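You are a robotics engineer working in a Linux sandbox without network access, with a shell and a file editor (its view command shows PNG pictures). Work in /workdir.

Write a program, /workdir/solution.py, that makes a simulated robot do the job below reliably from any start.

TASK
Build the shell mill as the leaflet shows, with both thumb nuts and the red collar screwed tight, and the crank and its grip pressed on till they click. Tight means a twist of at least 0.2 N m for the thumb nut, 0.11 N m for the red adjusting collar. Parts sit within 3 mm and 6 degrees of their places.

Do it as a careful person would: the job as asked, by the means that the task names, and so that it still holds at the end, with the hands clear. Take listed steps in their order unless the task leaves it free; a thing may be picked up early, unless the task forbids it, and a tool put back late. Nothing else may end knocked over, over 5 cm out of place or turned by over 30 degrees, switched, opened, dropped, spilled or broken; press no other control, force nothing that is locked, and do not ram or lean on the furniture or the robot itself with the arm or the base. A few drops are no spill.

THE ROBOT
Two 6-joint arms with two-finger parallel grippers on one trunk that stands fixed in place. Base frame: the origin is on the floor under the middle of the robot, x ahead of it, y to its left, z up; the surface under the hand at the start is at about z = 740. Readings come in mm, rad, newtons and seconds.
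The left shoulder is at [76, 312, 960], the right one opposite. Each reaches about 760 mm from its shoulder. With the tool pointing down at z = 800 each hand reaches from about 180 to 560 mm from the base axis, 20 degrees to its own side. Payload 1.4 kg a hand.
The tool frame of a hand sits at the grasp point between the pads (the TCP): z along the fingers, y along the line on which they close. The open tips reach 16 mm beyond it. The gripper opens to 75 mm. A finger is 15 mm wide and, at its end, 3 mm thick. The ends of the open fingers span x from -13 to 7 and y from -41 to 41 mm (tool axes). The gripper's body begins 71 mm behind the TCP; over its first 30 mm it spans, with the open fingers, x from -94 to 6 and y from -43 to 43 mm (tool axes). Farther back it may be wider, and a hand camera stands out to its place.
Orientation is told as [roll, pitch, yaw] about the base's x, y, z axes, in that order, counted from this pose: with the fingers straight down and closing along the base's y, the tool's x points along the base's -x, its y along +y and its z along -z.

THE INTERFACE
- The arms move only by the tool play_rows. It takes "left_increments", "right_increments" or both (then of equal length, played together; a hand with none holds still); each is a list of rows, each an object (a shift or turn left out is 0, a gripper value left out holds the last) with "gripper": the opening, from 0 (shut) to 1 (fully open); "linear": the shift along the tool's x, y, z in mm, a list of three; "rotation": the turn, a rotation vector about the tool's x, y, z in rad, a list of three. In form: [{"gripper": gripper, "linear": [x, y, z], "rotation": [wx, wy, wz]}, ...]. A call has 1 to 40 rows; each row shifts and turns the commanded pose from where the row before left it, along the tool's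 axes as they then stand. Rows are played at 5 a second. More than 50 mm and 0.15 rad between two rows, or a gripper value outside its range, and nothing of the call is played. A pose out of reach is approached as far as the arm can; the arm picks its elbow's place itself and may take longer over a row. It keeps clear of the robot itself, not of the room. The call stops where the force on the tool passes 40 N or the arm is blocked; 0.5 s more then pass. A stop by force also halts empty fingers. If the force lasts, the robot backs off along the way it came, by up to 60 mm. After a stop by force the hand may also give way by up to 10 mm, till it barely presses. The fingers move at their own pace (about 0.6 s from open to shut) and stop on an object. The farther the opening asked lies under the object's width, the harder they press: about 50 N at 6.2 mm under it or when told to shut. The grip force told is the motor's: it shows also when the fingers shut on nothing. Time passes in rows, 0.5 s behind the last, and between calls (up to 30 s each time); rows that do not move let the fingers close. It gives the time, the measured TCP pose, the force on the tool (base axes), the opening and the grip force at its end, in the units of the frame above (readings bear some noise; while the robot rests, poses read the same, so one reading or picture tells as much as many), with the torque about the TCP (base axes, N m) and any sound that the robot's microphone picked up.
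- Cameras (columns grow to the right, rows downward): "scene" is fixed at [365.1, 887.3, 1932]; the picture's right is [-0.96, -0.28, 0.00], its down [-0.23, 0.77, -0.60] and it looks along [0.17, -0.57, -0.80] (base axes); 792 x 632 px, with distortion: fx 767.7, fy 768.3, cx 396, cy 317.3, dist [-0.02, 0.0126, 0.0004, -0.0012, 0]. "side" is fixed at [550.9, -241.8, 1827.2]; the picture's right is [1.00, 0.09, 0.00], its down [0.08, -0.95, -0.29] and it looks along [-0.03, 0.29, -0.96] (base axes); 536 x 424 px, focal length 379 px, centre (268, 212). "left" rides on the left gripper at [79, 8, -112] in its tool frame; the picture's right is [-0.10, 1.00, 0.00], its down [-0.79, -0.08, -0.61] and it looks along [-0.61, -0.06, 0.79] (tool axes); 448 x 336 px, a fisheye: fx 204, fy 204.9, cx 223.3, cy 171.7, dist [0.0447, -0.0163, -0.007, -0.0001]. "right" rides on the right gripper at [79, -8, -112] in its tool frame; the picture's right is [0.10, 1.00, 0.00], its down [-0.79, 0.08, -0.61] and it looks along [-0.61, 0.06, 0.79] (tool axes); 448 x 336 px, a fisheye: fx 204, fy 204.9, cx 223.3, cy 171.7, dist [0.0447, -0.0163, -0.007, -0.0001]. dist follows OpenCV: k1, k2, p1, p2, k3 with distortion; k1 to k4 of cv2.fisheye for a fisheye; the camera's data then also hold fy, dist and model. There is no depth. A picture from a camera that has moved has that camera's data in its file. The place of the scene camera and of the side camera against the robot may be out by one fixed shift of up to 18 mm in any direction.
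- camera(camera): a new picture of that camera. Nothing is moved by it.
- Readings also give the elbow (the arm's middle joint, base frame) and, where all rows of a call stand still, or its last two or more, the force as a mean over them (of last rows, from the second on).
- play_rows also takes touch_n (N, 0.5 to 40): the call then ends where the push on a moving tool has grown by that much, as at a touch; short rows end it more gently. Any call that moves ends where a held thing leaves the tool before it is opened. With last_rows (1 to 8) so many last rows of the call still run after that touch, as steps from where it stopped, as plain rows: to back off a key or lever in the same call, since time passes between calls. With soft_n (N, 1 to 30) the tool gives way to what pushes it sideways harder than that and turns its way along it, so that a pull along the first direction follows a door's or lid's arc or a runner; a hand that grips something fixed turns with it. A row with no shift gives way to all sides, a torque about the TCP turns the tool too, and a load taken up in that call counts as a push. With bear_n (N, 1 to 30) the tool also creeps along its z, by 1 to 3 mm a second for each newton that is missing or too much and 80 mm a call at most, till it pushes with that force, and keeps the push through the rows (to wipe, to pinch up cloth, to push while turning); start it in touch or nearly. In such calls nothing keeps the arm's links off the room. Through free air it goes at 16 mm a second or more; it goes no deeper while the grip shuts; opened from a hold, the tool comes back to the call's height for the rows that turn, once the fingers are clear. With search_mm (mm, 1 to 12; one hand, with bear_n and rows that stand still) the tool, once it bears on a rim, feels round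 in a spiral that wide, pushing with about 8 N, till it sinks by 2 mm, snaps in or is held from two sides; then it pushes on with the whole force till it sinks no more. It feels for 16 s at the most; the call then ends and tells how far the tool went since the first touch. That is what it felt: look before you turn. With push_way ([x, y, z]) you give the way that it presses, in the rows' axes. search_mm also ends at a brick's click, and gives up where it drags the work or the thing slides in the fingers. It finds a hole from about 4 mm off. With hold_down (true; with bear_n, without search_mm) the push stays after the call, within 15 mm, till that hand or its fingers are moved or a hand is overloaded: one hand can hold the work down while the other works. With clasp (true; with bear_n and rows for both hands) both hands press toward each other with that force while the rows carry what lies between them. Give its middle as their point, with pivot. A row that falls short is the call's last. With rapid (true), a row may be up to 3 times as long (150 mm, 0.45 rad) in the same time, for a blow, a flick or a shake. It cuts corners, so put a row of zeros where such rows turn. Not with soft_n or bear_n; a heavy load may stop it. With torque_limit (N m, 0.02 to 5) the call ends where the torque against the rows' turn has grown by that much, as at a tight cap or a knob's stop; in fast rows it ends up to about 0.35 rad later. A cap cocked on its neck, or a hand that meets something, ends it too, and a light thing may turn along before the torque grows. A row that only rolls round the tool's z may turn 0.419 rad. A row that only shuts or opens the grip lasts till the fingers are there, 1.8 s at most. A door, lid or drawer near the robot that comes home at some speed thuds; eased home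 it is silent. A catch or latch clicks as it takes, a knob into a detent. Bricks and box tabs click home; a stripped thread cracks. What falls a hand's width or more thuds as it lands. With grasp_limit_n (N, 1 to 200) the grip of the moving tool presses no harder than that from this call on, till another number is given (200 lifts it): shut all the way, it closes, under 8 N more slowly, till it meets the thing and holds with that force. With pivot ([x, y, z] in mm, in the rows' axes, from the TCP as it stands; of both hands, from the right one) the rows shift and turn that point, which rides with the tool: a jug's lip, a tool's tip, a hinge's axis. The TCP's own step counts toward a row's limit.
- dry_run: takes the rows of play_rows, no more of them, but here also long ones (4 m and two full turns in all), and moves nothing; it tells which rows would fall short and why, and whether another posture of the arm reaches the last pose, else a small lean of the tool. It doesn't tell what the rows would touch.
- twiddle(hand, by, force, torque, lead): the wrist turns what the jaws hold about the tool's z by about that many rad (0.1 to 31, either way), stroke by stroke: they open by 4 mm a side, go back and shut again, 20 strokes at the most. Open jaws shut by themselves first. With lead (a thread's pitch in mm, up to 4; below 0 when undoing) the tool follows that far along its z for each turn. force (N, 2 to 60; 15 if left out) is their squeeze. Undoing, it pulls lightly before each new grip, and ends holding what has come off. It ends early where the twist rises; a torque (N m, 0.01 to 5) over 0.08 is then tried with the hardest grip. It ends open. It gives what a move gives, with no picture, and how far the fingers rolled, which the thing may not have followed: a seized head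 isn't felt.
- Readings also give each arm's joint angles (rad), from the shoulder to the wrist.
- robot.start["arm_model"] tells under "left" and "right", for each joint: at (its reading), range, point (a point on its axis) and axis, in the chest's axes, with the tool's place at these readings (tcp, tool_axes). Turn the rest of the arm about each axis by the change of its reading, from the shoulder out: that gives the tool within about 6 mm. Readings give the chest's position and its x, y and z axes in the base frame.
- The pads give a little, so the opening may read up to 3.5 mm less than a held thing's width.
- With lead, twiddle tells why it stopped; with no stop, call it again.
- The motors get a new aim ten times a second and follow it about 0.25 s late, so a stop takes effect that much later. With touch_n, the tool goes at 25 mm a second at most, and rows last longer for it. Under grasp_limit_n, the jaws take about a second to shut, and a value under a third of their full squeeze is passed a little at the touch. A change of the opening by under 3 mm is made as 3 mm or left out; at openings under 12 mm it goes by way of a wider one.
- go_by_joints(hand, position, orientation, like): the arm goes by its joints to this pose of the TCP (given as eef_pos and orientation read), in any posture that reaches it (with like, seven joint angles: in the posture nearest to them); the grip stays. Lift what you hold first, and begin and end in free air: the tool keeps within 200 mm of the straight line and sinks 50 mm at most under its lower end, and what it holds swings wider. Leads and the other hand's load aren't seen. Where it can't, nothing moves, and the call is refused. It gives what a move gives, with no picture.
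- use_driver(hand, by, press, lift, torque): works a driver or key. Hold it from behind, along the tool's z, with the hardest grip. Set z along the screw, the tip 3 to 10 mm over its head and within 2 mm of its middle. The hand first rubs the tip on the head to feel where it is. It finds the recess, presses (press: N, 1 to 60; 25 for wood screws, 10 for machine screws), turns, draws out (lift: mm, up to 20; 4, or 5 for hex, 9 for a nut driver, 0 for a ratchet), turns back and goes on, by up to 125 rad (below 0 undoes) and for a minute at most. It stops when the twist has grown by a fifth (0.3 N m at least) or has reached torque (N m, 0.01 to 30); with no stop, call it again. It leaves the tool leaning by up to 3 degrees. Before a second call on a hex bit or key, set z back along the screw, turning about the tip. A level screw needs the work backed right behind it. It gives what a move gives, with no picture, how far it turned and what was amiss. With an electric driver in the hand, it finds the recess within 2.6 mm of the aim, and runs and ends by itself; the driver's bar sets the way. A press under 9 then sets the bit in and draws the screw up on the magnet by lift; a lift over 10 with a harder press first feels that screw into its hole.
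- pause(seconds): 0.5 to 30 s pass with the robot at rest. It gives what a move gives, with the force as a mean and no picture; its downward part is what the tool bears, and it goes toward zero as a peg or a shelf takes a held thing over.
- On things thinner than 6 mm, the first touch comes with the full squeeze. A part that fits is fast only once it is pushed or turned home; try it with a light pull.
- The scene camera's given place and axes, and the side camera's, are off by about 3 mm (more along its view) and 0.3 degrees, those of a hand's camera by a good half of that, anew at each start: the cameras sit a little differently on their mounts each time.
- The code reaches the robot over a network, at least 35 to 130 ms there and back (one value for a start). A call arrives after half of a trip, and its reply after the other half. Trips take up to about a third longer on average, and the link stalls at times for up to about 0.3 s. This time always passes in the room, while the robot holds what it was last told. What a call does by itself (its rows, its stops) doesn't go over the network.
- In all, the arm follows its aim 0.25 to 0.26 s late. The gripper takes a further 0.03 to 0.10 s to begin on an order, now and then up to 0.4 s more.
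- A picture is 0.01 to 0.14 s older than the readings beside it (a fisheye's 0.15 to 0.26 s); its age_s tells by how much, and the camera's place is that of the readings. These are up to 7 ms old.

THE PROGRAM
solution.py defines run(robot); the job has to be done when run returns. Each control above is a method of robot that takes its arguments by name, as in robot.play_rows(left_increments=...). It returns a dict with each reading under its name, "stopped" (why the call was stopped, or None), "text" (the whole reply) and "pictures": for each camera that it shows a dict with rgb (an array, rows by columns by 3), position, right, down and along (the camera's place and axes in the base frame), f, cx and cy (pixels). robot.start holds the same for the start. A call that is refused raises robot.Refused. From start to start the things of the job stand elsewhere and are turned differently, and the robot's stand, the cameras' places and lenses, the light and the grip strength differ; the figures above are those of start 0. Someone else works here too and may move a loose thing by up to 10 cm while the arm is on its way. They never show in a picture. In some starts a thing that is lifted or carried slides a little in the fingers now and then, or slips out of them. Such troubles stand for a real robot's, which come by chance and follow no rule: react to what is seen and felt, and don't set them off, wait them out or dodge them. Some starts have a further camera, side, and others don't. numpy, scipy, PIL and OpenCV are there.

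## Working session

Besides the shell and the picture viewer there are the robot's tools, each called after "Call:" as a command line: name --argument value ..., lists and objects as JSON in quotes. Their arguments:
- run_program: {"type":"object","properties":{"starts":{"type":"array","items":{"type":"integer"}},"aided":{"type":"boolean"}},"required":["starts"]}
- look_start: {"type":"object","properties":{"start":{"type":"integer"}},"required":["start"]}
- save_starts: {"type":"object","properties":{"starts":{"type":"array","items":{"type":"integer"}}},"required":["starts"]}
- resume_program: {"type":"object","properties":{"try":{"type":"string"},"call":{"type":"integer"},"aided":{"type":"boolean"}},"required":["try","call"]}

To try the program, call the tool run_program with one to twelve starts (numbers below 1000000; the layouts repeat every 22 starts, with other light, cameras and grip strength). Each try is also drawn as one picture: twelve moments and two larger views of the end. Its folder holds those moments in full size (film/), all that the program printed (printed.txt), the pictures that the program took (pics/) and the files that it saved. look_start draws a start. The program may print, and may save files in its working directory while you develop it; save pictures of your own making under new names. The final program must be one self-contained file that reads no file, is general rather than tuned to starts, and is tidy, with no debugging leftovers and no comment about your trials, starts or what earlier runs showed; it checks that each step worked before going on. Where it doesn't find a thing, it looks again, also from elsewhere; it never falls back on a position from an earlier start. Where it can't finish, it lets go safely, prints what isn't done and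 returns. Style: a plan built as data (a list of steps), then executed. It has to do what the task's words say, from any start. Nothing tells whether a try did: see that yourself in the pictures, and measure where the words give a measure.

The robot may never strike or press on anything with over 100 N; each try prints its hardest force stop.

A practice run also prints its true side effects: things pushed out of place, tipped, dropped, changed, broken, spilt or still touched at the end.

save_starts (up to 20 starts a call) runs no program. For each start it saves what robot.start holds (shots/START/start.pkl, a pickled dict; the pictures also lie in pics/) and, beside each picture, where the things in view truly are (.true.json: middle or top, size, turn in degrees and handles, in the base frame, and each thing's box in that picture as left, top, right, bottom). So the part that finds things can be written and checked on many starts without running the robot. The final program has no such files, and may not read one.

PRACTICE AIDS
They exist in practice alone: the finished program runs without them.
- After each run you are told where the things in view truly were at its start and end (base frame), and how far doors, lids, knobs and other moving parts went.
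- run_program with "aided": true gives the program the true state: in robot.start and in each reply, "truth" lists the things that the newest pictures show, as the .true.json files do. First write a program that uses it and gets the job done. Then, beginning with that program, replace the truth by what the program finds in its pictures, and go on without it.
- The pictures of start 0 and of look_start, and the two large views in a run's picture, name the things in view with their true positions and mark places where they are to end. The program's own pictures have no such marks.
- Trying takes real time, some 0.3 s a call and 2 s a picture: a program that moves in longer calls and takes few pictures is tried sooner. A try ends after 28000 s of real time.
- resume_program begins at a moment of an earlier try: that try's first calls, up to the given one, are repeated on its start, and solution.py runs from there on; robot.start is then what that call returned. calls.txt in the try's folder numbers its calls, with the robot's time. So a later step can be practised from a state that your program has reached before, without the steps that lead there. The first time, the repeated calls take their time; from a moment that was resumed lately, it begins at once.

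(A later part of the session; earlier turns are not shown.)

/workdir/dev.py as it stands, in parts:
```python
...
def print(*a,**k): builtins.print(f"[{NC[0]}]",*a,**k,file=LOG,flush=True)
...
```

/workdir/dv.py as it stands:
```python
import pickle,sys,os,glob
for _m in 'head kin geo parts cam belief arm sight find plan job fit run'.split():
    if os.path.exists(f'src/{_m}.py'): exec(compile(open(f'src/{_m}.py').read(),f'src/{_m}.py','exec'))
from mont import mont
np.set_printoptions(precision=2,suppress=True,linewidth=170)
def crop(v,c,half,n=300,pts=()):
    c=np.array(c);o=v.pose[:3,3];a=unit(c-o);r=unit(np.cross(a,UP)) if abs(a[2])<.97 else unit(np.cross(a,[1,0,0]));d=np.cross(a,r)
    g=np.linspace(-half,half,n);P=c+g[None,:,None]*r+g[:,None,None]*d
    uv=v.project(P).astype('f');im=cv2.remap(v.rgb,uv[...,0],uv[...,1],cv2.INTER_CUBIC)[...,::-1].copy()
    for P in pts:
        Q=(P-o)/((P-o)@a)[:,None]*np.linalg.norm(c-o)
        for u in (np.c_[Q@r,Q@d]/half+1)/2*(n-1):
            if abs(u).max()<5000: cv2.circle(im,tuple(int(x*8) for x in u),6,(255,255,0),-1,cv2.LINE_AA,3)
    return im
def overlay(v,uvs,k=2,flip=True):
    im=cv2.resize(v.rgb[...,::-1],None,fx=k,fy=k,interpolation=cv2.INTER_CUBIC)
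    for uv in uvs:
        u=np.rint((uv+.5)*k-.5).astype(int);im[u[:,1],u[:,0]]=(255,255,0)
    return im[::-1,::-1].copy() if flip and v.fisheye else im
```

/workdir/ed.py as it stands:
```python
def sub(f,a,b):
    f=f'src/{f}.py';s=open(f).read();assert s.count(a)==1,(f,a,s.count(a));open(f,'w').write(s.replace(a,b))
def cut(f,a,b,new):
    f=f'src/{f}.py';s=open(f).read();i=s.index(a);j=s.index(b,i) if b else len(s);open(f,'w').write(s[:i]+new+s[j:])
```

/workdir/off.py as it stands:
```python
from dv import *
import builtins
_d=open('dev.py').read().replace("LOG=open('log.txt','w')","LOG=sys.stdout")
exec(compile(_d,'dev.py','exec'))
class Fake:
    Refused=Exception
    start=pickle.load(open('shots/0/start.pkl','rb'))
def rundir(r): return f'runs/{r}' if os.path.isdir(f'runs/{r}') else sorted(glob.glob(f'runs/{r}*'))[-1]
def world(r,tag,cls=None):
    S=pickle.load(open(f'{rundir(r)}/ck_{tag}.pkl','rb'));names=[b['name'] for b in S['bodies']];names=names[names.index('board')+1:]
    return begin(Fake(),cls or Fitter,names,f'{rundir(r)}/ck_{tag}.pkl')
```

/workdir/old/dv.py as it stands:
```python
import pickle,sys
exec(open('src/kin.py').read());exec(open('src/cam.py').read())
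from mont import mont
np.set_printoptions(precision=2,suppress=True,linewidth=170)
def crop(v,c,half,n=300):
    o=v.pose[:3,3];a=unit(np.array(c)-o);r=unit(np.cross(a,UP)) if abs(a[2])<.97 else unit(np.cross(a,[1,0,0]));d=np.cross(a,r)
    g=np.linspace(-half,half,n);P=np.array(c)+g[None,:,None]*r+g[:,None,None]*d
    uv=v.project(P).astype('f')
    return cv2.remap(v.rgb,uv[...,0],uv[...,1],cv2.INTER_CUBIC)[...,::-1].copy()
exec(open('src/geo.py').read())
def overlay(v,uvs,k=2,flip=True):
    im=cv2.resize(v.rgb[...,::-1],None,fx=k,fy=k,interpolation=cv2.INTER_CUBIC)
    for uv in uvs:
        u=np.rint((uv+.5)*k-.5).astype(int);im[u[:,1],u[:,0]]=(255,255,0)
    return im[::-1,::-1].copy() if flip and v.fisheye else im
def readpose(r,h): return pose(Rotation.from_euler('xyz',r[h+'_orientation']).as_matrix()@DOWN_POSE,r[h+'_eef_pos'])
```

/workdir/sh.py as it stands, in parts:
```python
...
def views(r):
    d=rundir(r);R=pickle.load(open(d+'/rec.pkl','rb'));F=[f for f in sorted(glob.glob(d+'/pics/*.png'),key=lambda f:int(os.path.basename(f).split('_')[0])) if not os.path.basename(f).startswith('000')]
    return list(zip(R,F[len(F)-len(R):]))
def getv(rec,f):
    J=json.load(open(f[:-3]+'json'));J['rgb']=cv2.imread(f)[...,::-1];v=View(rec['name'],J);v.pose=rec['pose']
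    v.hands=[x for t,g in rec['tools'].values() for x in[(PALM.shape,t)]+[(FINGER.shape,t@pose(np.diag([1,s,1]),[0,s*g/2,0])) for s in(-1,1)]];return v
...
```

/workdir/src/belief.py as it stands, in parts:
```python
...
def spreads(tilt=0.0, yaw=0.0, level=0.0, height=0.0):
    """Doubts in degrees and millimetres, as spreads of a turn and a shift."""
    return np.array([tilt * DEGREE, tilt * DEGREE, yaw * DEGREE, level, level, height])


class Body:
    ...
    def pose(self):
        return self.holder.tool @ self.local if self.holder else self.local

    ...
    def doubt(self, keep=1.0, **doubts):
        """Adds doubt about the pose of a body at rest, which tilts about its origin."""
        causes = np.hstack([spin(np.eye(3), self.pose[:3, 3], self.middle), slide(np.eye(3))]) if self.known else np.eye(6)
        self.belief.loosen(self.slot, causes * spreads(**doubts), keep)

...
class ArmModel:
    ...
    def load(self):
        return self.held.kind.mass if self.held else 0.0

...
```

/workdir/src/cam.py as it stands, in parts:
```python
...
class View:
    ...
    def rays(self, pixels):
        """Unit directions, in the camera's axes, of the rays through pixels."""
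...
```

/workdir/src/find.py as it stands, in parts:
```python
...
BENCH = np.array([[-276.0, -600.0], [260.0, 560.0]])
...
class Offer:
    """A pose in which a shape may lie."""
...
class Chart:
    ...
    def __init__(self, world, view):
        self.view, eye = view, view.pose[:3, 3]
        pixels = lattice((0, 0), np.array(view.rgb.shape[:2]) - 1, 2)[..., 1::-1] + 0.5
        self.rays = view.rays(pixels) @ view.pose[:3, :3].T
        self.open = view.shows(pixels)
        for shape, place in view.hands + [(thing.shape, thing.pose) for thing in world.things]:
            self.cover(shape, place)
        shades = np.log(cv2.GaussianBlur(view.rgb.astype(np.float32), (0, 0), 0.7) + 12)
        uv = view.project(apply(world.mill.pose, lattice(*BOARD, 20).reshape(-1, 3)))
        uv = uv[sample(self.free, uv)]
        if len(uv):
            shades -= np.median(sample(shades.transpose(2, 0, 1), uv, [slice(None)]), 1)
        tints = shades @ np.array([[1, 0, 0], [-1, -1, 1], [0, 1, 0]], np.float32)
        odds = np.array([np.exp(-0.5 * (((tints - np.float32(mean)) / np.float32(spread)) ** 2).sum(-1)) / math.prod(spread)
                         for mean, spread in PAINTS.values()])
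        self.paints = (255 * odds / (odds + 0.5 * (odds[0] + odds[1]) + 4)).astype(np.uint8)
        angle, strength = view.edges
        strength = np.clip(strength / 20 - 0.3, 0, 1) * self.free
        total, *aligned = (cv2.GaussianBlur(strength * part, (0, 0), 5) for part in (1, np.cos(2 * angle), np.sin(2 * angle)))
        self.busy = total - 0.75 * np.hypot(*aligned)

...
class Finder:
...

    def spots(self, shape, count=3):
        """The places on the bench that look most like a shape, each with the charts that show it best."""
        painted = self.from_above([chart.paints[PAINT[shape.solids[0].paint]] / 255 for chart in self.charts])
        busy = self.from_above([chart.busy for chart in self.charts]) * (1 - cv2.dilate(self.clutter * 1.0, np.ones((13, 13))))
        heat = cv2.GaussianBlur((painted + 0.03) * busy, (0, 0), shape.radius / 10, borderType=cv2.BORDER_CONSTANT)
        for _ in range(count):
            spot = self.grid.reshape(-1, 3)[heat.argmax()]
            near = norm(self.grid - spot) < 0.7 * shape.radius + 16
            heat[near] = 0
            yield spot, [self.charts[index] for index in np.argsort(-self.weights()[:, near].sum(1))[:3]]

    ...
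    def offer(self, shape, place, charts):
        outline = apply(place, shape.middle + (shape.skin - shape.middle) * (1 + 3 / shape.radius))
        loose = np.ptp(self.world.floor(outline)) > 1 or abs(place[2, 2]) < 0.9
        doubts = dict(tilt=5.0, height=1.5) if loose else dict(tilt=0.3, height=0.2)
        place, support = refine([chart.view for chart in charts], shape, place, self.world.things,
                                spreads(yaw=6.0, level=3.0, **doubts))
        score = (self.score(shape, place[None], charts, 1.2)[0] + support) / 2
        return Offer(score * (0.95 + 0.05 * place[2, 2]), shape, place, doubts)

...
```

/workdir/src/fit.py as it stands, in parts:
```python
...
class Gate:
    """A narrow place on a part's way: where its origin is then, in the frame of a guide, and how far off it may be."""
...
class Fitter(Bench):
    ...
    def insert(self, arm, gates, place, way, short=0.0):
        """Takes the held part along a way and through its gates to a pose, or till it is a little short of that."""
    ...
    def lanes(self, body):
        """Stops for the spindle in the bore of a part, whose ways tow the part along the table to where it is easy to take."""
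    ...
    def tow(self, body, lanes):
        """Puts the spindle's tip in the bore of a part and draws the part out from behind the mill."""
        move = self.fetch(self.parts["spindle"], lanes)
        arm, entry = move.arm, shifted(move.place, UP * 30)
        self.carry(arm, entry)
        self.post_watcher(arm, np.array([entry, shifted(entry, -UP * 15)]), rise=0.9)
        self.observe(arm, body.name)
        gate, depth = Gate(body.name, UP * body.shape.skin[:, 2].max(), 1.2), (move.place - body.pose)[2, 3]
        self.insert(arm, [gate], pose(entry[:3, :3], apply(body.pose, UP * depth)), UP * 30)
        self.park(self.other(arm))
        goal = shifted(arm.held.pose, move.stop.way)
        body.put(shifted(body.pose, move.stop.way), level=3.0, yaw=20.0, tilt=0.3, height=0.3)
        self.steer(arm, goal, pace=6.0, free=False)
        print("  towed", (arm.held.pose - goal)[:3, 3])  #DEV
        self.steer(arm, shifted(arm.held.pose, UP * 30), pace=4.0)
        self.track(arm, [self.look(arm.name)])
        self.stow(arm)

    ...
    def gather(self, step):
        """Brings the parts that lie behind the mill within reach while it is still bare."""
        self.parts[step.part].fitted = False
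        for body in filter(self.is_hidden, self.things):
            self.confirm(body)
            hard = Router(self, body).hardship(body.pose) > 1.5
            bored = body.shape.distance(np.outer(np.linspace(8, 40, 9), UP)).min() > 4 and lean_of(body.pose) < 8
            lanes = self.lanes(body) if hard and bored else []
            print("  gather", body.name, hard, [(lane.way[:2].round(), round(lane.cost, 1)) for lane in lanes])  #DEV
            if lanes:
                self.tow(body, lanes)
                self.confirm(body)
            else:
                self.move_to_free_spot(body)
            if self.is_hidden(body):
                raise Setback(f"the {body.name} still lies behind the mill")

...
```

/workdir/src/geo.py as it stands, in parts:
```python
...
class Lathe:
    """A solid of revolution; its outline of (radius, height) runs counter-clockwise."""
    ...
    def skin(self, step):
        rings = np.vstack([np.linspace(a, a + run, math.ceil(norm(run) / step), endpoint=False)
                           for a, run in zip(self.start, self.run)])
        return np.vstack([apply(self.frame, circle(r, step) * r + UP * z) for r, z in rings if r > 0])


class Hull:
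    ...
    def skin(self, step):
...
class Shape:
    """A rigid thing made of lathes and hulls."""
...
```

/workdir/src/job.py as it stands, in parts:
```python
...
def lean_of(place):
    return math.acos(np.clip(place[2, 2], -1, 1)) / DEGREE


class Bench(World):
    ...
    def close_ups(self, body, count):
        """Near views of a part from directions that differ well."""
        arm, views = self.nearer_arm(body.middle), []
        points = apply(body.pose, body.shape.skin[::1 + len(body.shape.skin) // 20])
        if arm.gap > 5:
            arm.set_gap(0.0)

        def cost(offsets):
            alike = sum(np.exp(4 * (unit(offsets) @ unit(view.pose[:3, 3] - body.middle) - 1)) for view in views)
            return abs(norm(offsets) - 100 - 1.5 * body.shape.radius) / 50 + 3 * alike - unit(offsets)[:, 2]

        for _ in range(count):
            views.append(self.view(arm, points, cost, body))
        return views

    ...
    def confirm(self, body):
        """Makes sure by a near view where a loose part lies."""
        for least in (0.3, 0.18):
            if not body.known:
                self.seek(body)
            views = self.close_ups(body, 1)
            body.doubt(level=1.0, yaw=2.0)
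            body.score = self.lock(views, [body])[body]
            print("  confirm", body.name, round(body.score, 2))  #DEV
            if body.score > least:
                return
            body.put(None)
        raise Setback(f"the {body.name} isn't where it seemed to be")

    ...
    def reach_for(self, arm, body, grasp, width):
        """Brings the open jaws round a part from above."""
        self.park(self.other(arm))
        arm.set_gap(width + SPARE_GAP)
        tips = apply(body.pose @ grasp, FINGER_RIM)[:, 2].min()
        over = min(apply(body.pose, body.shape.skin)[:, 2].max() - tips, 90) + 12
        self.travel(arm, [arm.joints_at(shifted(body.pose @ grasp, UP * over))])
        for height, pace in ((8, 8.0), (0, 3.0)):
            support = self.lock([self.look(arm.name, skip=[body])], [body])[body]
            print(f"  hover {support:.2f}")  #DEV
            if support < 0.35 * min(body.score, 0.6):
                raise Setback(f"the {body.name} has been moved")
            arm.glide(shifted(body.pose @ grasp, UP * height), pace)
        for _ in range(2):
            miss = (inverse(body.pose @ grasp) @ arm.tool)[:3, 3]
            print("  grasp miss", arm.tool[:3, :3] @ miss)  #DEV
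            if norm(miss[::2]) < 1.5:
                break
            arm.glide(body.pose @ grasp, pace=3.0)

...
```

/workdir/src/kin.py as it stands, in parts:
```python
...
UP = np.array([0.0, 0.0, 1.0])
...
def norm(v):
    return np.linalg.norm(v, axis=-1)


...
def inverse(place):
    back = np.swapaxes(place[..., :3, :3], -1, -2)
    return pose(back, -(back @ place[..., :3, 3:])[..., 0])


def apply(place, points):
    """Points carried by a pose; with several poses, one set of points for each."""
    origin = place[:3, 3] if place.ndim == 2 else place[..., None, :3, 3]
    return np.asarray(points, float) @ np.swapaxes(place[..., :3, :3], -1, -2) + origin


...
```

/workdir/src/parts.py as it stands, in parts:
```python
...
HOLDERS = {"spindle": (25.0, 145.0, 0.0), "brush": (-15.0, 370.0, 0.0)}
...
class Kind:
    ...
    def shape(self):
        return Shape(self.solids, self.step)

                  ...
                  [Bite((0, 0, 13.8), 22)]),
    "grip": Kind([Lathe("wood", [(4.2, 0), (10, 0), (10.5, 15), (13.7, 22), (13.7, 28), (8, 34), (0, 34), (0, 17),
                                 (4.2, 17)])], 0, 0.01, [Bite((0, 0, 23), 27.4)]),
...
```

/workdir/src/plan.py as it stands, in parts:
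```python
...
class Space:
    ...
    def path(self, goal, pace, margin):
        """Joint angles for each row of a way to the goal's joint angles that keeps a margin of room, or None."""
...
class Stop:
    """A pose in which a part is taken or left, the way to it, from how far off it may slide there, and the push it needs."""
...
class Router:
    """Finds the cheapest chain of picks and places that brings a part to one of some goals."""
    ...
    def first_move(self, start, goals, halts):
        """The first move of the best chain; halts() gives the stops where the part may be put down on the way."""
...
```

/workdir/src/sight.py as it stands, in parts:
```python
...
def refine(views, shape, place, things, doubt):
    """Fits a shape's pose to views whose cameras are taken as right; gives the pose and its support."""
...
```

```bash
cd /workdir; for s in 2 18 21 10; do echo == $s; grep -E "Setback|   at |GAVE|CRASH|STOPPED|TEXT|^.{3,6}found" runs/029_start$s/log.txt | cut -c1-330; sed -n '/CHECKPOINT 1 /,$p' runs/029_start$s/log.txt | grep -vE "track|hover|grasp miss" | cut -c1-130 | head -32; done
```

```text
== 2
[45] found drawer:0.55(t2) foot:0.65 sweeper:0.60(t3) cone:0.75 worm:0.64 housing:0.77 ring:0.55 hopper:0.64(t14) guard:0.70 bridge:0.74 top:0.72 collar:0.84 crank:0.76 grip:0.45(t44) left nut:0.77 right nut:0.64
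[58] found hopper:0.59(t14) grip:0.45(t3)
[173] CHECKPOINT 1 t 276.1 cpu 29
[176]   confirm right nut 0.75
[176]   gather right nut True [(array([ -14., -229.]), inf), (array([ -14., -189.]), 2.0), (array([ -14., -149.]), 1.6), (array([-
[179]   confirm spindle 0.78
[179]   route spindle cost 6.0 n 1 checked 3
[179]   move right (0, 0, 82) from [ 27. 145.  73.] h20 p70 to [123. -11.  -6.] h60 p70 short 0.0 cpu 0.9
[187]   gap 7.0 8 50.5
[193]   guide 0.64 [122.03 -10.79  -8.97]
[197]   guide 0.69 [122.13 -10.59  -8.96]
[200]   guide 0.71 [122.   -10.61  -8.97]
[200]   gate miss [ 1.14 -0.04  5.56] [ 0.12 -0.29 -0.13]
[201]   sink [1.42 0.68 2.08] [ 0.16 -0.6   0.36]
[202]   sink [-0.02  0.15  0.6 ] [0.12 0.   0.02]
[202]   lowered [121.99 -10.45  -5.35] short 0.0
[204]   towed [-1.51  1.58  1.26]
[213]   gate miss [2.85 1.89 9.46] [ 0.67 -0.66 -0.09]
[217]   gate miss [-1.56 -1.99  3.54] [-0.1   0.52  0.1 ]
[221]   gate miss [-0.39 -2.63  3.37] [-0.06 -0.1  -0.06]
[225]   gate miss [-1.49 -1.28  3.83] [-0.15  0.39 -0.08]
[226]   sink [-0.12 -0.08  1.71] [ 0.12  0.01 -0.05]
[227]   sink [0.04 0.17 1.54] [ 0.15 -0.01 -0.02]
[227]   lowered [ 25.04 145.17   1.54] short 0.0
[231]   seated [ 25.22 144.99  -0.12] [ 0.2  -0.22 -0.  ] 0.69
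[235]   confirm right nut 0.73
[236] CHECKPOINT end t 391.0 cpu 34
== 18
[45] found drawer:0.59 foot:0.35(t71) sweeper:0.50 cone:0.58(t98) worm:0.31(t90) housing:0.78 ring:0.46 hopper:0.65 guard:0.75 bridge:0.69 top:0.62 collar:0.84 crank:0.67 grip:0.55 left nut:0.81 right nut:0.79
[64] found foot:0.32(t76) cone:0.53 worm:0.37
[71] found foot:0.32(t76) worm:0.52
[77] found right nut:0.78
[158] Setback: the drawer has been moved
[158]    at perform slide __enter__ holding take reach_for
[181] CHECKPOINT 1 t 357.2 cpu 33
[184]   confirm top 0.71
[184]   gather top True [(array([  -6., -242.]), 2.4), (array([  -6., -202.]), 2.0), (array([  -6., -162.]), 1.6), (array([ -8., 1
[187]   confirm spindle 0.67
[187]   route spindle cost 6.0 n 1 checked 3
[187]   move right (0, 0, 82) from [ 25. 145.  73.] h20 p70 to [114.   2.   1.] h60 p70 short 0.0 cpu 1.1
[195]   gap 6.9 8 60.2
[202]   guide 0.84 [113.86   3.28  -9.03]
[206]   guide 0.86 [114.03   3.22  -9.08]
[209]   guide 0.75 [114.2    3.24  -9.15]
[209]   gate miss [1.89 0.21 5.13] [-0.24 -0.33 -0.03]
[213]   guide 0.72 [114.11   3.04  -9.18]
[213]   gate miss [2.57 1.83 7.24] [ 0.29 -0.66 -0.08]
[217]   guide 0.76 [114.06   2.98  -9.22]
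[217]   gate miss [2.77 0.27 7.21] [-0.01 -0.59 -0.12]
[221]   guide 0.84 [113.98   2.93  -9.23]
[221]   gate miss [ 3.91  0.9  11.08] [ 0.41 -0.74 -0.31]
[224]   guide 0.73 [113.9    3.04  -9.25]
[224]   gate miss [-3.36 -2.29 -0.32] [-0.44  0.9  -0.2 ]
[228]   guide 0.81 [113.9    2.93  -9.28]
[228]   gate miss [ 2.82  0.79 10.01] [ 0.11 -0.72  0.24]
[231]   guide 0.72 [113.96   2.89  -9.3 ]
[231]   gate miss [ 1.35 -0.4   6.09] [ 0.03 -0.33 -0.27]
[232]   sink [-0.91 -0.24 -0.72] [-0.05  0.12  0.13]
[233]   sink [ 1.27 -0.53  1.75] [-0.08 -0.14 -0.23]
[233]   lowered [115.11   2.25   2.55] short 0.0
[235]   towed [-2.64  1.32 -3.21]
[244]   gate miss [ 0.46 -0.09  2.14] [ 0.05 -0.12  0.02]
[245]   sink [1.45 0.73 5.17] [ 0.41 -0.38 -0.1 ]
[246]   bore [-0.99  0.49 -0.87]
[247]   sink [ 0.31  0.04 -2.  ] [ 0.09 -0.02 -0.03]
[248]   sink [-0.28 -0.09  0.77] [-0.14  0.11  0.02]
== 21
[45] found drawer:0.60 foot:0.50 sweeper:0.53 cone:0.77 worm:0.58 housing:0.75 ring:0.46(t15) hopper:0.55 guard:0.76 bridge:0.59(t9) top:0.66 collar:0.77(t27) crank:0.67 grip:0.51 left nut:0.78 right nut:0.70(t5)
[64] found ring:0.45(t22) bridge:0.59(t11) collar:0.67(t27)
[160] Setback: no grasp brings the foot to its place
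[160]    at perform gather move_to_free_spot fetch fm first_move
[165] Setback: no grasp brings the foot to its place
[165]    at perform gather move_to_free_spot fetch fm first_move
[170] Setback: no grasp brings the foot to its place
[170]    at perform gather move_to_free_spot fetch fm first_move
[175] Setback: no grasp brings the foot to its place
[175]    at perform gather move_to_free_spot fetch fm first_move
[180] Setback: no grasp brings the foot to its place
[180]    at perform gather move_to_free_spot fetch fm first_move
[185] Setback: no grasp brings the foot to its place
[185]    at perform gather move_to_free_spot fetch fm first_move
[194] found foot:0.58
[196] Setback: no grasp brings the foot to its place
[196]    at perform gather move_to_free_spot fetch fm first_move
[201] Setback: no grasp brings the foot to its place
[201]    at perform gather move_to_free_spot fetch fm first_move
[201] GAVE UP spindle
[155] CHECKPOINT 1 t 266.2 cpu 29
[158]   confirm foot 0.52
[158]   gather foot True []
[160]   confirm foot 0.48
[160] Setback: no grasp brings the foot to its place
[160]    at perform gather move_to_free_spot fetch fm first_move
[160] CHECKPOINT f160 t 274.7 cpu 30
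[163]   confirm foot 0.58
[163]   gather foot True []
[165]   confirm foot 0.57
[165] Setback: no grasp brings the foot to its place
[165]    at perform gather move_to_free_spot fetch fm first_move
[165] CHECKPOINT f165 t 285.1 cpu 32
[168]   confirm foot 0.45
[168]   gather foot True []
[170]   confirm foot 0.32
[170] Setback: no grasp brings the foot to its place
[170]    at perform gather move_to_free_spot fetch fm first_move
[170] CHECKPOINT f170 t 301.1 cpu 33
[173]   confirm foot 0.53
[173]   gather foot True []
[175]   confirm foot 0.51
[175] Setback: no grasp brings the foot to its place
[175]    at perform gather move_to_free_spot fetch fm first_move
[175] CHECKPOINT f175 t 312.0 cpu 35
[178]   confirm foot 0.34
[178]   gather foot True []
[180]   confirm foot 0.52
[180] Setback: no grasp brings the foot to its place
[180]    at perform gather move_to_free_spot fetch fm first_move
[180] CHECKPOINT f180 t 323.1 cpu 37
[183]   confirm foot 0.54
== 10
[45] found drawer:0.48 foot:0.69 sweeper:0.37(t7) cone:0.40(t20) worm:0.56 housing:0.74 ring:0.49 hopper:0.64 guard:0.74 bridge:0.65 top:0.67 collar:0.77 crank:0.56(t15) grip:0.36 left nut:0.63 right nut:0.59(t47)
[76] found sweeper:0.55 cone:0.36(t16) crank:0.50(t20) grip:0.32(t85) right nut:0.40(t45)
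[82] found cone:0.37(t16) crank:0.54(t19) grip:0.18 right nut:0.41(t46)
[154] CHECKPOINT 1 t 312.6 cpu 43
[157]   confirm left nut 0.66
[157]   gather left nut True [(array([ -19., -234.]), 2.5), (array([-21., 166.]), 1.9), (array([-21., 206.]), 2.2), (array([-21., 
[159]   confirm spindle 0.73
[159]   route spindle cost 5.9 n 1 checked 2
[159]   move right (0, 0, 82) from [ 27. 145.  73.] h20 p65 to [129.  -6.  -6.] h70 p65 short 0.0 cpu 0.9
[167]   gap 6.8 8 52.7
[173]   guide 0.52 [128.35  -5.08  -9.07]
[177]   guide 0.65 [128.35  -5.09  -9.08]
[180]   guide 0.54 [128.45  -5.21  -9.11]
[180]   gate miss [-1.85 -0.8   1.54] [0.08 0.07 0.07]
[184]   guide 0.58 [128.54  -5.18  -9.12]
[184]   gate miss [2.29 0.49 5.09] [ 0.19 -0.5   0.02]
[188]   guide 0.60 [128.53  -5.14  -9.13]
[188]   gate miss [ 0.94 -0.14  7.06] [-0.15 -0.08  0.03]
[190]   sink [1.22 0.54 2.98] [ 0.09 -0.19 -0.05]
[191]   sink [ 0.12 -0.14  0.72] [ 0.05  0.03 -0.11]
[191]   lowered [128.65  -5.3   -5.44] short 0.0
[193]   towed [-1.08  1.49 -1.56]
[202]   gate miss [-1.72 -0.27  5.55] [ 0.26 -0.43  0.2 ]
[206]   gate miss [-0.07 -1.08  5.16] [ 0.11 -0.34 -0.03]
[207]   sink [0.55 1.87 4.51] [ 0.59 -0.25  0.09]
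[208]   bore [1.14 0.6  4.33]
[209]   sink [ 0.64  0.9  -0.35] [ 0.42 -0.33  0.02]
[210]   sink [1.59 1.49 5.22] [ 0.51 -0.42 -0.04]
[211]   bore [0.45 1.09 1.78]
[212]   sink [0.82 0.92 1.53] [ 0.3  -0.17 -0.1 ]
[212]   lowered [ 25.83 145.92   1.53] short 0.0
[216]   seated [ 25.16 145.41  -0.67] [ 0.1  -0.07  0.  ] 0.52
[220]   confirm left nut 0.57
[221] CHECKPOINT end t 427.4 cpu 48
```

```bash
cd /workdir && grep -E "^\[1[3-8][0-9]\]" runs/029_start18/log.txt | grep -v track | cut -c1-140 | head -30; cat > /tmp/q.py <<'E'
import sys;sys.path.insert(0,'/workdir')
from off import *
w=world('029_start21','f160');b=w.parts['foot'];print((inverse(w.mill.pose)@b.pose)[:3,3],lean_of(b.pose))
y=np.arange(-300,301,25);print(np.interp(y,*w.leaflet))
E
python3 /tmp/q.py; python3 sh.py 029_start21 157-178 0
```

```text
[136]   gate miss [-4.69  0.43 -0.08] [0.11 0.08 0.09]
[137]   sink [-5.96  0.64 -3.41] [-0.49  0.82  0.57]
[138]   bore [-5.71  0.59 -2.51]
[139]   sink [-5.59 -0.28 -3.  ] [-0.69  0.53  0.86]
[143]   gate miss [-4.17  1.05  0.25] [ 0.17 -0.33  0.02]
[144]   sink [-3.15 -1.12 -1.82] [-0.39  0.32  0.06]
[146]   sink [-0.63  0.39  0.07] [ 0.03 -0.04  0.4 ]
[146]   lowered [-74.13   0.39  12.57] short 0.0
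[153]   confirm drawer 0.49
[153]   route drawer cost 5.1 n 1 checked 2
[153]   move right (-54, 0, 24) from [-72.   0.  30.] h-1 p50 to [-18.   0.   8.] h0 p50 short 0.0 cpu 0.2
[156]   hover 0.40
[158]   hover 0.15
[158] Setback: the drawer has been moved
[158]    at perform slide __enter__ holding take reach_for
[158] CHECKPOINT f158 t 323.9 cpu 33
[163]   confirm drawer 0.4
[163]   route drawer cost 3.6 n 1 checked 2
[163]   move right (-54, 0, 24) from [-69.   1.  30.] h-1 p55 to [-18.   0.   8.] h0 p55 short 0.0 cpu 0.2
[166]   hover 0.46
[168]   hover 0.27
[169]   grasp miss [-0.93 -0.56  0.19]
[170]   gap 20.7 22 59.5
[174]   sink [-7.88 -2.72 -0.53] [-1.04  0.79 -0.19]
[175]   bore [-7.85 -2.24 -0.57]
[176]   sink [-7.54 -2.38 -1.04] [-0.69  0.77 -0.1 ]
[181]   seated [-18.85   0.44   9.1 ] [-0.05 -0.71 -0.35] 0.69
[181] CHECKPOINT 1 t 357.2 cpu 33
[184]   confirm top 0.71
[184]   gather top True [(array([  -6., -242.]), 2.4), (array([  -6., -202.]), 2.0), (array([  -6., -162.]), 1.6), (array([ -8., 158.]), 1.7
[160] [99.75 -3.74 -9.09] 0.0826381196204046
[160] [256. 256. 256. 256. 256. 256. 256. 256. 176. 176. 172. 168. 164. 164. 160. 156. 152. 152. 148. 144. 140. 136. 132. 132. 132.]
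```

View /workdir/v/a.jpg

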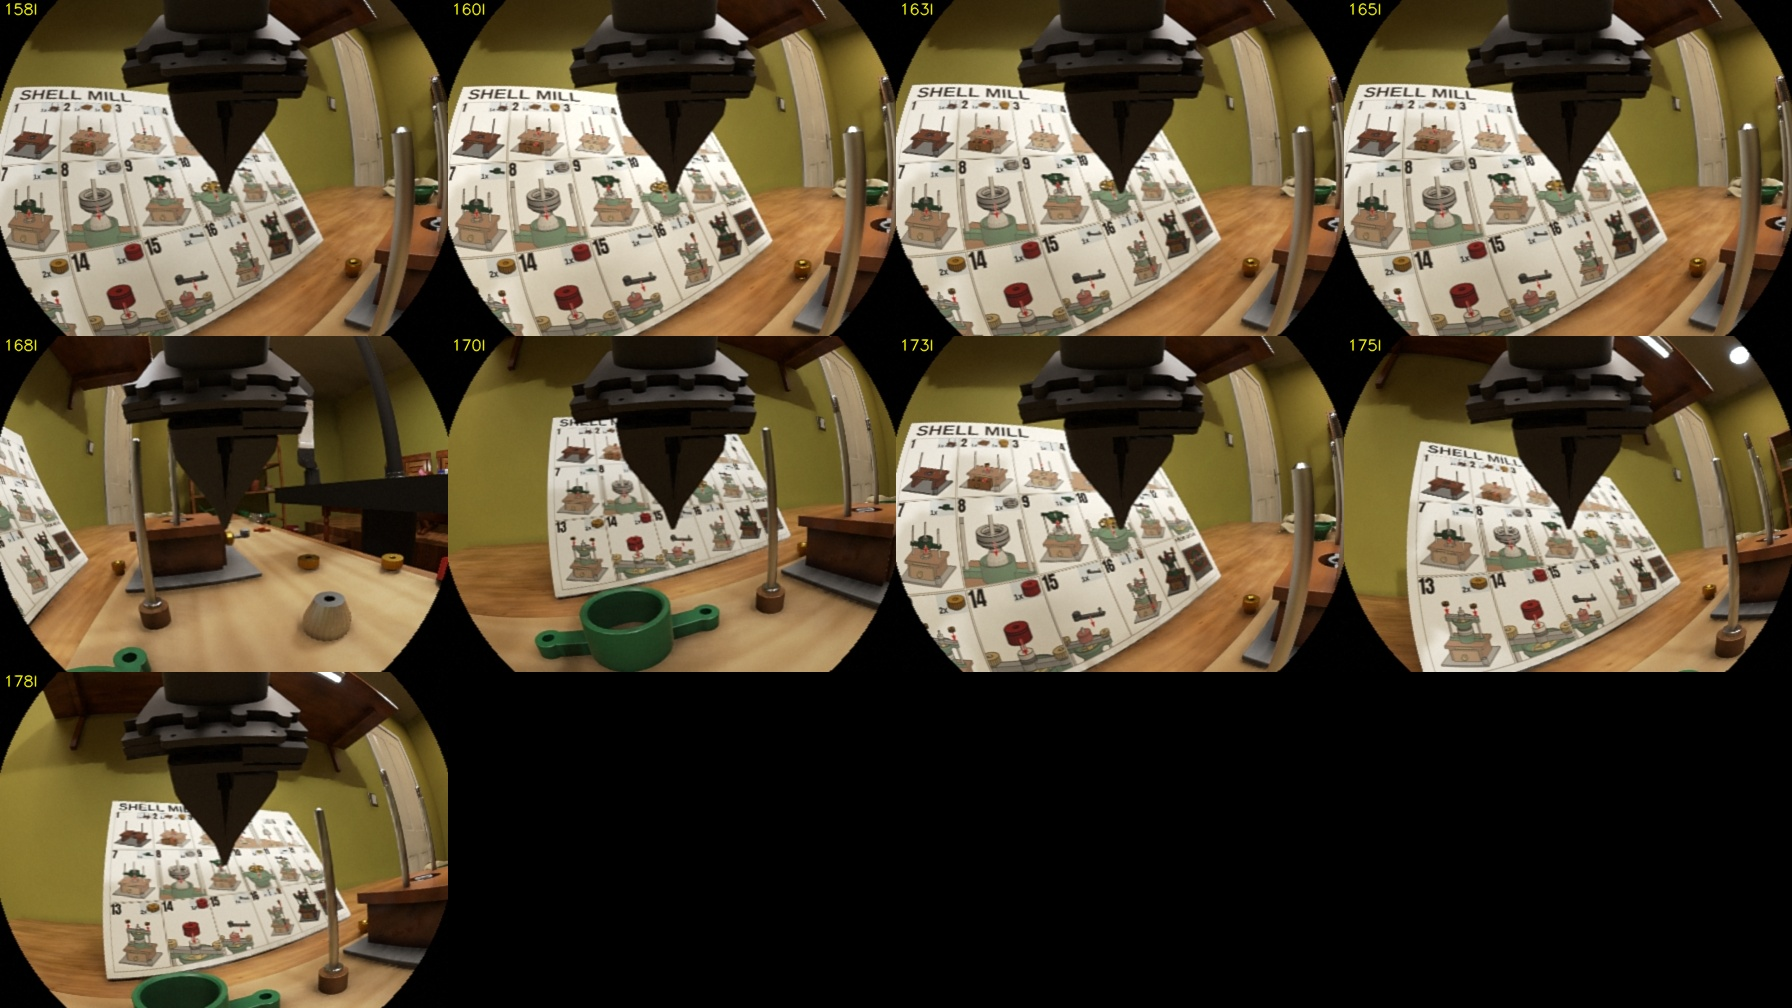

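```bash
cd /workdir && cat > /tmp/e.py <<'E'
import sys;sys.path.insert(0,'/workdir')
from ed import *
sub('fit','np.linspace(8, 40, 9)','np.arange(7.7, 40, 4)')
sub('job','''            if support < 0.35 * min(body.score, 0.6):''','''            if height and support < 0.35 * min(body.score, 0.6):''')
sub('job','body.doubt(level=1.0, yaw=2.0)','body.doubt(level=1.0, yaw=2.0, tilt=1.5 * (body.name in HOLDERS))')
E
python3 /tmp/e.py; cat > /tmp/q.py <<'E'
import sys;sys.path.insert(0,'/workdir')
from off import *
w=world('029_start21','f160');b=w.parts['foot'];L=w.lanes(b);print([(l.way.round(),round(l.cost,1)) for l in L])
sp=w.parts['spindle'];Router(w,sp).first_move(Stop(sp.pose,UP*32),L,list)
R=pickle.load(open('runs/029_start10/rec.pkl','rb'))
for r in R:
    if 'grip' in r['things'] and r['call']<85: print(r['call'],apply(inverse(r['things']['base'])@r['things']['grip'],(0,0,17)),end=';')
E
python3 /tmp/q.py | cut -c1-1200
```

```text
[160] [(array([   6., -236.,    0.]), 2.4), (array([   6., -196.,    0.]), 2.0), (array([   6., -156.,    0.]), 1.6), (array([  6., 164.,   0.]), 3.0), (array([  6., 204.,   0.]), 2.0), (array([  6., 244.,   0.]), 2.4), (array([  31., -236.,    0.]), 2.4), (array([  31., -196.,    0.]), 2.0), (array([  31., -156.,    0.]), 1.7), (array([ 31., 164.,   0.]), inf), (array([ 31., 204.,   0.]), 4.2)]
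  route spindle cost 7.1 n 1 checked 4
[160]   move left (0, 0, 82) from [ 26. 145.  73.] h-10 p55 to [100.  -4.  -2.] h-60 p55 short 0.0 cpu 3.6
[160] 45 [-208.05 -356.92   17.01];[160] 47 [-208.05 -356.92   17.01];[160] 49 [-208.05 -356.92   17.01];[160] 51 [-208.05 -356.92   17.01];[160] 53 [-208.05 -356.92   17.01];[160] 55 [-207.66 -356.87   17.02];[160] 57 [-207.63 -356.86   17.02];[160] 60 [-207.46 -357.73   17.04];[160] 62 [-207.56 -357.89   17.04];[160] 64 [-207.6  -358.06   17.04];[160] 66 [-207.6  -357.77   17.03];[160] 68 [-207.89 -357.61   17.06];[160] 70 [-207.92 -357.62   17.06];[160] 72 [-207.87 -357.39   17.03];[160] 74 [-207.86 -357.36   17.03];[160] 76 [-289.08 -314.71    4.75];[160] 78 [-289.08 -314.71    4.75];[160] 80 [-289.08 -314.71    4.75];
```

```bash
cd /workdir && python3 sh.py 029_start10 20-82 70 220 0 "(-235,-345,5)"
```

```text
(no output)
```

View /workdir/v/a.jpg

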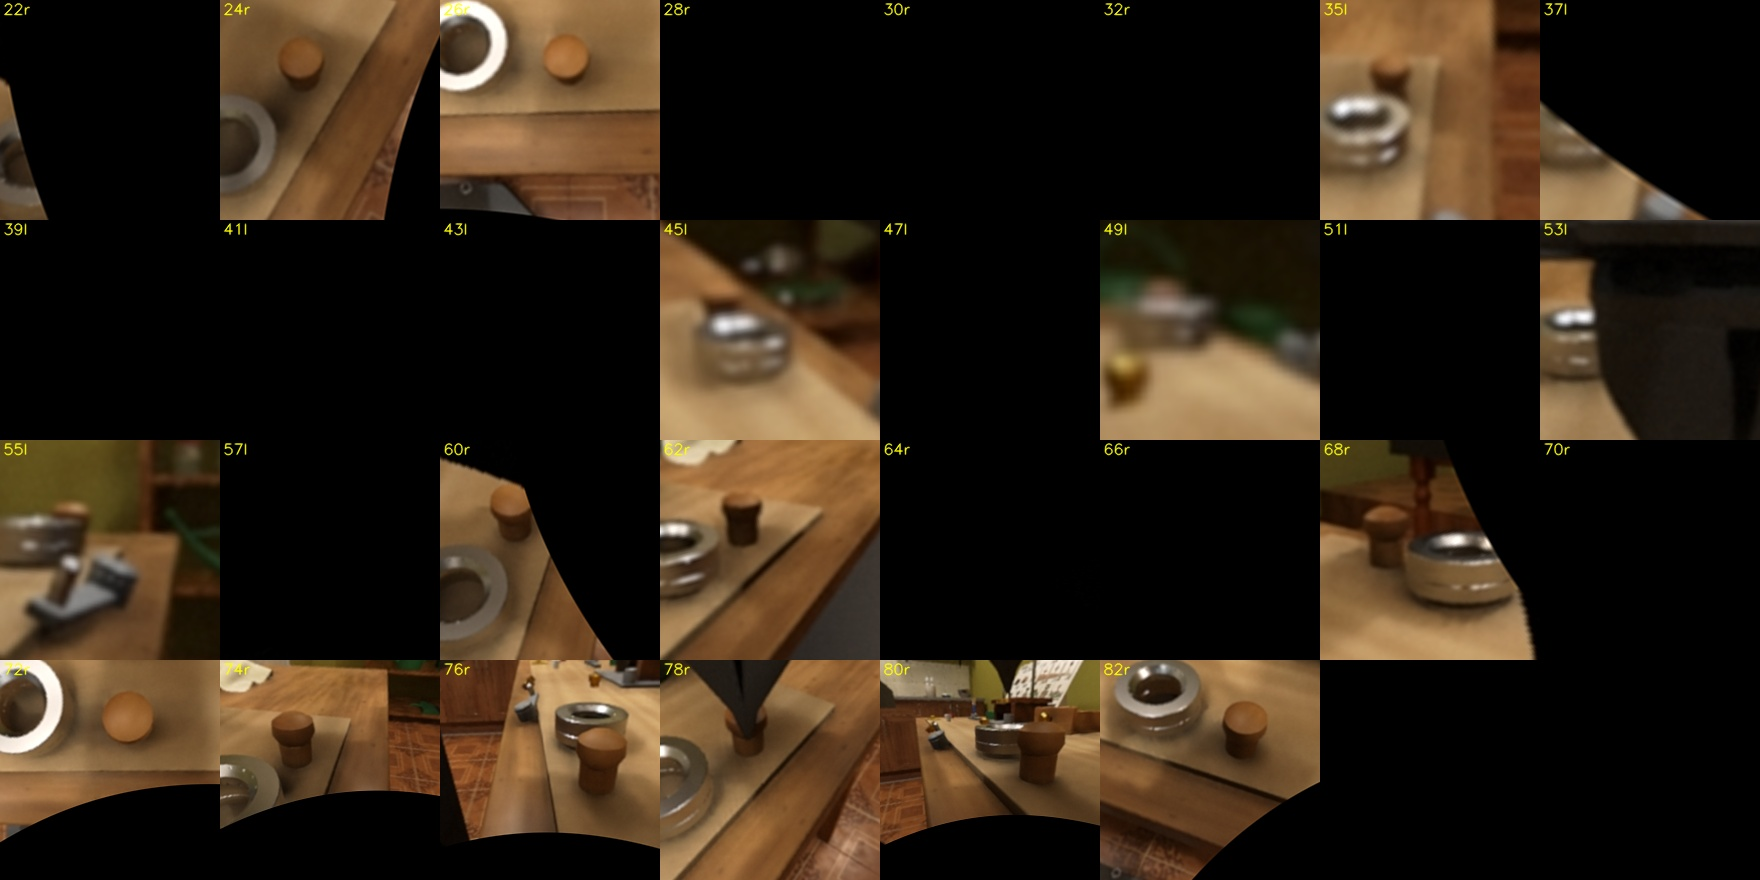

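```bash
cd /workdir && python3 sh.py 029_start10 62,68,72-74 26 300 2 grip; cat src/cam.py | sed -n '1,114p' | grep -n "def \|BLURS" ; cat f4.py | head -40; cat f4.sh
```

```text
4:BLURS = (5.0, 2.5, 1.2)
10:    def __init__(self, name, picture):
21:    def pixels(self, points):
37:    def rays(self, pixels):
52:    def project(self, points):
55:    def slopes(self, points):
60:    def shows(self, uv, margin=3.0):
65:    def gradient(self):
71:    def edges(self):
78:    def edge_maps(self):
84:        maps = {blur: [] for blur in BLURS}
87:            for blur in BLURS:
92:    def edge_score(self, uv, normals, blur):
101:    def edge_marks(self, uv, normals, reach):
from f2 import *
R={}
for s in map(int,sys.argv[1:]):
    D,V,w=setup(s);t=time.time();F=Finder(w,V);P=true_poses(D)
    F.find([b for b in w.parts.values() if not b.known]);o=[]
    for n,b in w.parts.items():
        if n in HOLDERS: continue
        n=n.split()[-1];x=f'{n[:4]}{b.score*100:.0f}'
        if b.known:
            tl=math.acos(np.clip(b.pose[2,2],-1,1))/DEGREE
            d=min([(norm(b.middle-apply(p,b.shape.middle)),t_) for m,p,t_ in P if m==n],default=None)
            if d is None: x+=f'(t{tl:.0f})' if tl>2 else ''
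            elif d[0]>2.5 or abs(tl-d[1])>3: x+=f'(d{d[0]:.0f} t{tl:.0f}/{d[1]})'
        else: x+='(LOST)'
        o.append(x)
    print(s,'%.0fs'%(time.time()-t),*o,flush=True)
    pickle.dump({n:b.local for n,b in w.parts.items()},open(f'v/found{s}.pkl','wb'))
export OMP_NUM_THREADS=1 OPENBLAS_NUM_THREADS=1; python3 f4.py 0 1 2 3 4 8 > /tmp/a 2>&1 & python3 f4.py 10 11 12 16 18 21 > /tmp/b 2>&1; wait; cat /tmp/a /tmp/b
```

View /workdir/v/a.jpg

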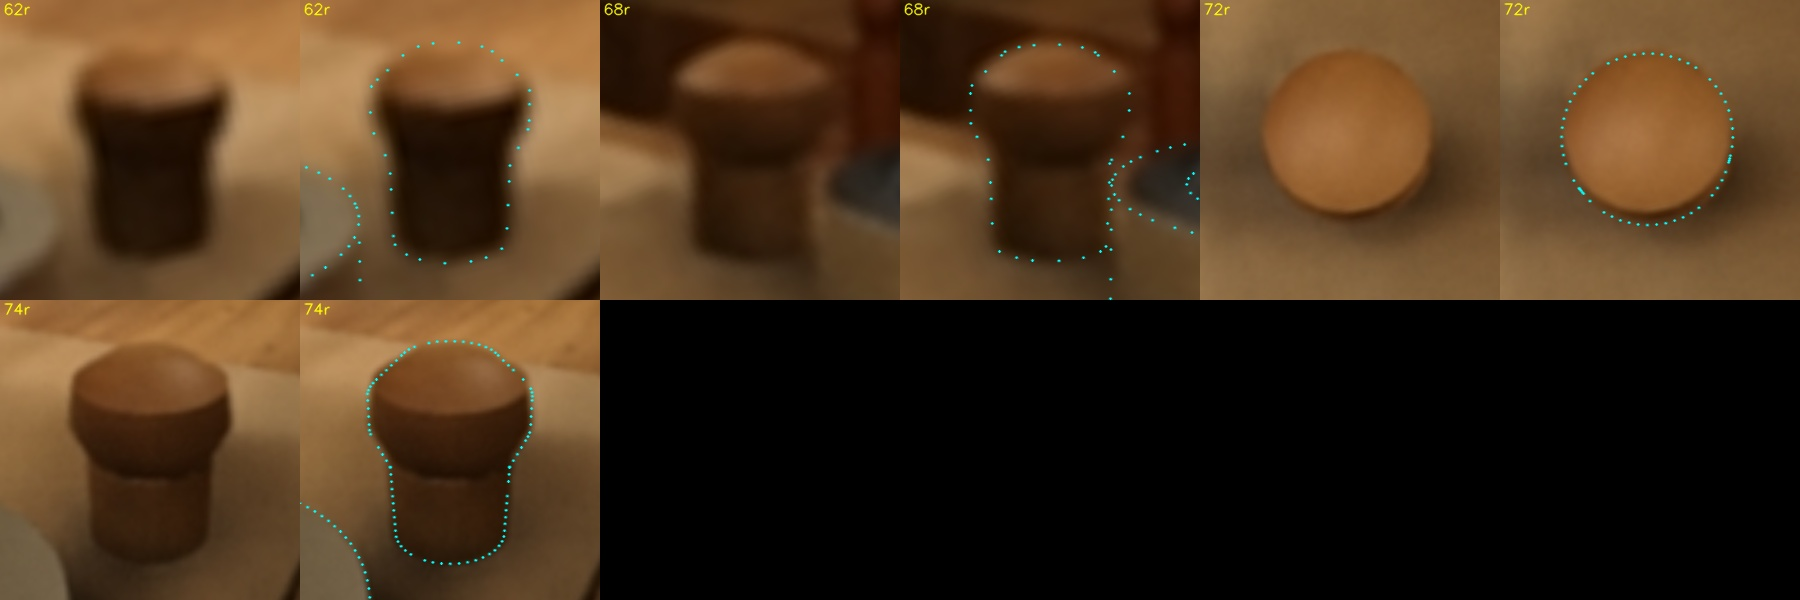

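```bash
cd /workdir && cat > /tmp/q.py <<'E'
import sys;sys.path.insert(0,'/workdir')
from sh import *
sets=[]
for r,calls in (('029_start10',(62,72,74,76)),('029_start2',range(46,59))):
    V=[(getv(rec,f),rec) for rec,f in views(r) if rec['call'] in calls];P=[rec['things']['grip'] for _,rec in V][-2 if r[-1]=='0' else -1]
    sets.append(([v for v,_ in V if norm(v.pose[:3,3]-P[:3,3])<260],pose(position=P[:3,3])))
def sc(a,b,c,d,e):
    s=Shape([Lathe("wood",[(4.2,0),(10,0),(10.5,15),(a,22),(b,c),(d,e),(0,e),(0,17),(4.2,17)])])
    return [refine(V,s,P,[],spreads(tilt=.3,level=2,height=.5))[1] for V,P in sets]
print(sc(13.7,13.7,28,8,34))
R=[(np.round(sc(*p),2),p) for p in itertools.product((13.7,14),(13,13.5),(29,30,31),(5,7),(34,))]
for x in sorted(R,key=lambda x:-sum(x[0]))[:5]: print(x)
E
python3 /tmp/q.py; cat f2.py | head -30
```

```text
[np.float64(0.4734231288131106), np.float64(0.43308763372342296)]
(array([0.57, 0.54]), (13.7, 13, 30, 5, 34))
(array([0.56, 0.51]), (13.7, 13, 31, 7, 34))
(array([0.52, 0.55]), (13.7, 13.5, 30, 7, 34))
(array([0.57, 0.5 ]), (13.7, 13, 30, 7, 34))
(array([0.52, 0.53]), (14, 13, 30, 5, 34))
from f1 import *
import time
class W(World):
    def __init__(s,D):
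        s.belief=Belief();s.random=np.random.default_rng(0);s.mill=Body(s.belief,'base',MILL,D['mill'])
        s.parts={n:Body(s.belief,n,KINDS[n.split()[-1]]) for n in [k for k in KINDS if k!='nut']+['left nut','right nut']}
        for n in HOLDERS: s.parts[n].put(D['mill']@pose(position=HOLDERS[n]))
def setup(s):
    D,V=load(s);V=[v for v in V if v.tag not in('mill','scene')]
    for v in V: v.hands=hands_of(v)
    return D,V,W(D)
if __name__=='__main__':
  t=time.time()
  for n,k in KINDS.items(): aspects(k.shape);print(n,[(-r[2]).round(1).tolist() for r in k.rests])
  print(time.time()-t)
  for s in map(int,sys.argv[1:]):
    D,V,w=setup(s);t=time.time();F=Finder(w,V);print('init',time.time()-t);P=true_poses(D)
    for n,k in KINDS.items():
        if n in HOLDERS: continue
        o=[];t=time.time()
        for spot,ch in F.spots(k.shape,4):
            r=[F.search(k,rest,spot,ch) for rest in k.rests];b=max(r,key=lambda a:a[0])[1]
            d=[(norm(apply(b,k.shape.middle)-apply(p,KINDS[m].shape.middle)),m,tl) for m,p,tl in P];d=min(d)
            o.append(f"{d[1] if d[0]<45 else '?'}{'(%.0f t%d/%d)'%(d[0],d[2],math.acos(min(b[2,2],1))/DEGREE) if d[1]==n else ''} "+'/'.join('%.0f'%(100*a[0]) for a in r))
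        print(n,'%.1fs'%(time.time()-t),' | '.join(o))
```

```bash
cd /workdir && cat > /tmp/e.py <<'E'
import sys;sys.path.insert(0,'/workdir')
from ed import *
sub('parts','(13.7, 28), (8, 34)','(13, 30), (5, 34)')
sub('find','''        strength = np.clip(strength / 20 - 0.3, 0, 1) * self.free
''','''        ground = eye + self.rays * (eye[2] - world.mill.pose[2, 3]) / np.maximum(-self.rays[..., 2:], 1e-3)
        on_table = apply(inverse(world.mill.pose), ground)[..., 0] > BENCH[0, 0]
        strength = np.clip(strength / 20 - 0.3, 0, 1) * self.free * on_table.repeat(2, 0).repeat(2, 1)
''')
sub('find','''    def spots(self, shape, count=3):
        """The places on the bench that look most like a shape, each with the charts that show it best."""
''','''    def spots(self, shape, count):
        """Where a shape was last seen and the places that look most like it, each with the charts that show it best."""
''')
sub('find','''        for _ in range(count):
            spot =''','''        for body in self.world.parts.values():
            if body.shape is shape and body.last_seen is not None and not body.known:
                heat.flat[norm((self.grid - body.last_seen)[..., :2]).argmin()] += 1
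                count += 1
        for _ in range(count):
            spot =''')
sub('find','''        return Offer(score * (0.95 + 0.05 * place[2, 2]), shape, place, doubts)''','''        on_table = apply(inverse(self.world.mill.pose) @ place, shape.middle)[0] > BENCH[0, 0]
        return Offer(on_table * score * (0.95 + 0.05 * place[2, 2]), shape, place, doubts)''')
sub('fit','Gate(body.name, UP * body.shape.skin[:, 2].max(), 1.2)','Gate(body.name, UP * (body.shape.skin[:, 2].max() + 1), 1.2)')
E
python3 /tmp/e.py; sh f4.sh
```

```text
0 10s draw50 foot72 swee52 cone67 worm71 hous80 ring49 hopp65 guar72 brid61 top68 coll81 cran65 grip57 nut78 nut70
1 10s draw51 foot63(d1 t4/0) swee56 cone75 worm52(d2 t96/90) hous77 ring57 hopp64 guar73 brid70 top57 coll85 cran67 grip61 nut80 nut65
2 12s draw55 foot65 swee60 cone71 worm64 hous74 ring55 hopp64 guar69 brid73 top73 coll80 cran75 grip44 nut78 nut65
3 13s draw60 foot54 swee57 cone67 worm61 hous72 ring52 hopp67 guar70 brid71 top65 coll75 cran58 grip74 nut75 nut66
4 11s draw57(d3 t0/0) foot69 swee61 cone48 worm75 hous73 ring56 hopp60 guar73 brid69 top66 coll86 cran74 grip64 nut80 nut68
8 11s draw50 foot64 swee50 cone60 worm53 hous59 ring49 hopp60 guar75 brid66 top52 coll71 cran53 grip54 nut76 nut59
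10 15s draw47 foot65 swee43(d1 t5/0) cone39 worm57 hous72 ring48 hopp65 guar75 brid66 top72 coll74 cran56(t16) grip44 nut67 nut57(d1 t48/45)
11 14s draw48 foot57 swee55 cone52 worm59 hous73 ring54 hopp69 guar71 brid77 top76 coll81 cran63 grip42(t3) nut67 nut77
12 13s draw47 foot66 swee41(d2 t84/90) cone68 worm59 hous76 ring46(d1 t6/0) hopp63(d3 t1/0) guar78 brid69 top69 coll76 cran60 grip59 nut78 nut75
16 16s draw51 foot60 swee51 cone61 worm54 hous65 ring46 hopp61 guar67 brid63(d3 t5/0) top60 coll81 cran63 grip32(t105) nut76 nut28
18 11s draw58 foot30(d2 t0/77) swee47 cone50 worm59 hous75 ring47 hopp65 guar75 brid70 top61 coll82 cran62 grip57 nut79 nut79
21 11s draw59 foot50 swee54 cone70 worm57 hous75 ring46(d4 t11/22) hopp55 guar70 brid61 top63 coll74 cran69 grip54 nut78 nut67(d1 t4/0)
```

```bash
cd /workdir && python3 sh.py 029_start18 52-58,65-71 22 220 2 foot
```

```text
(no output)
```

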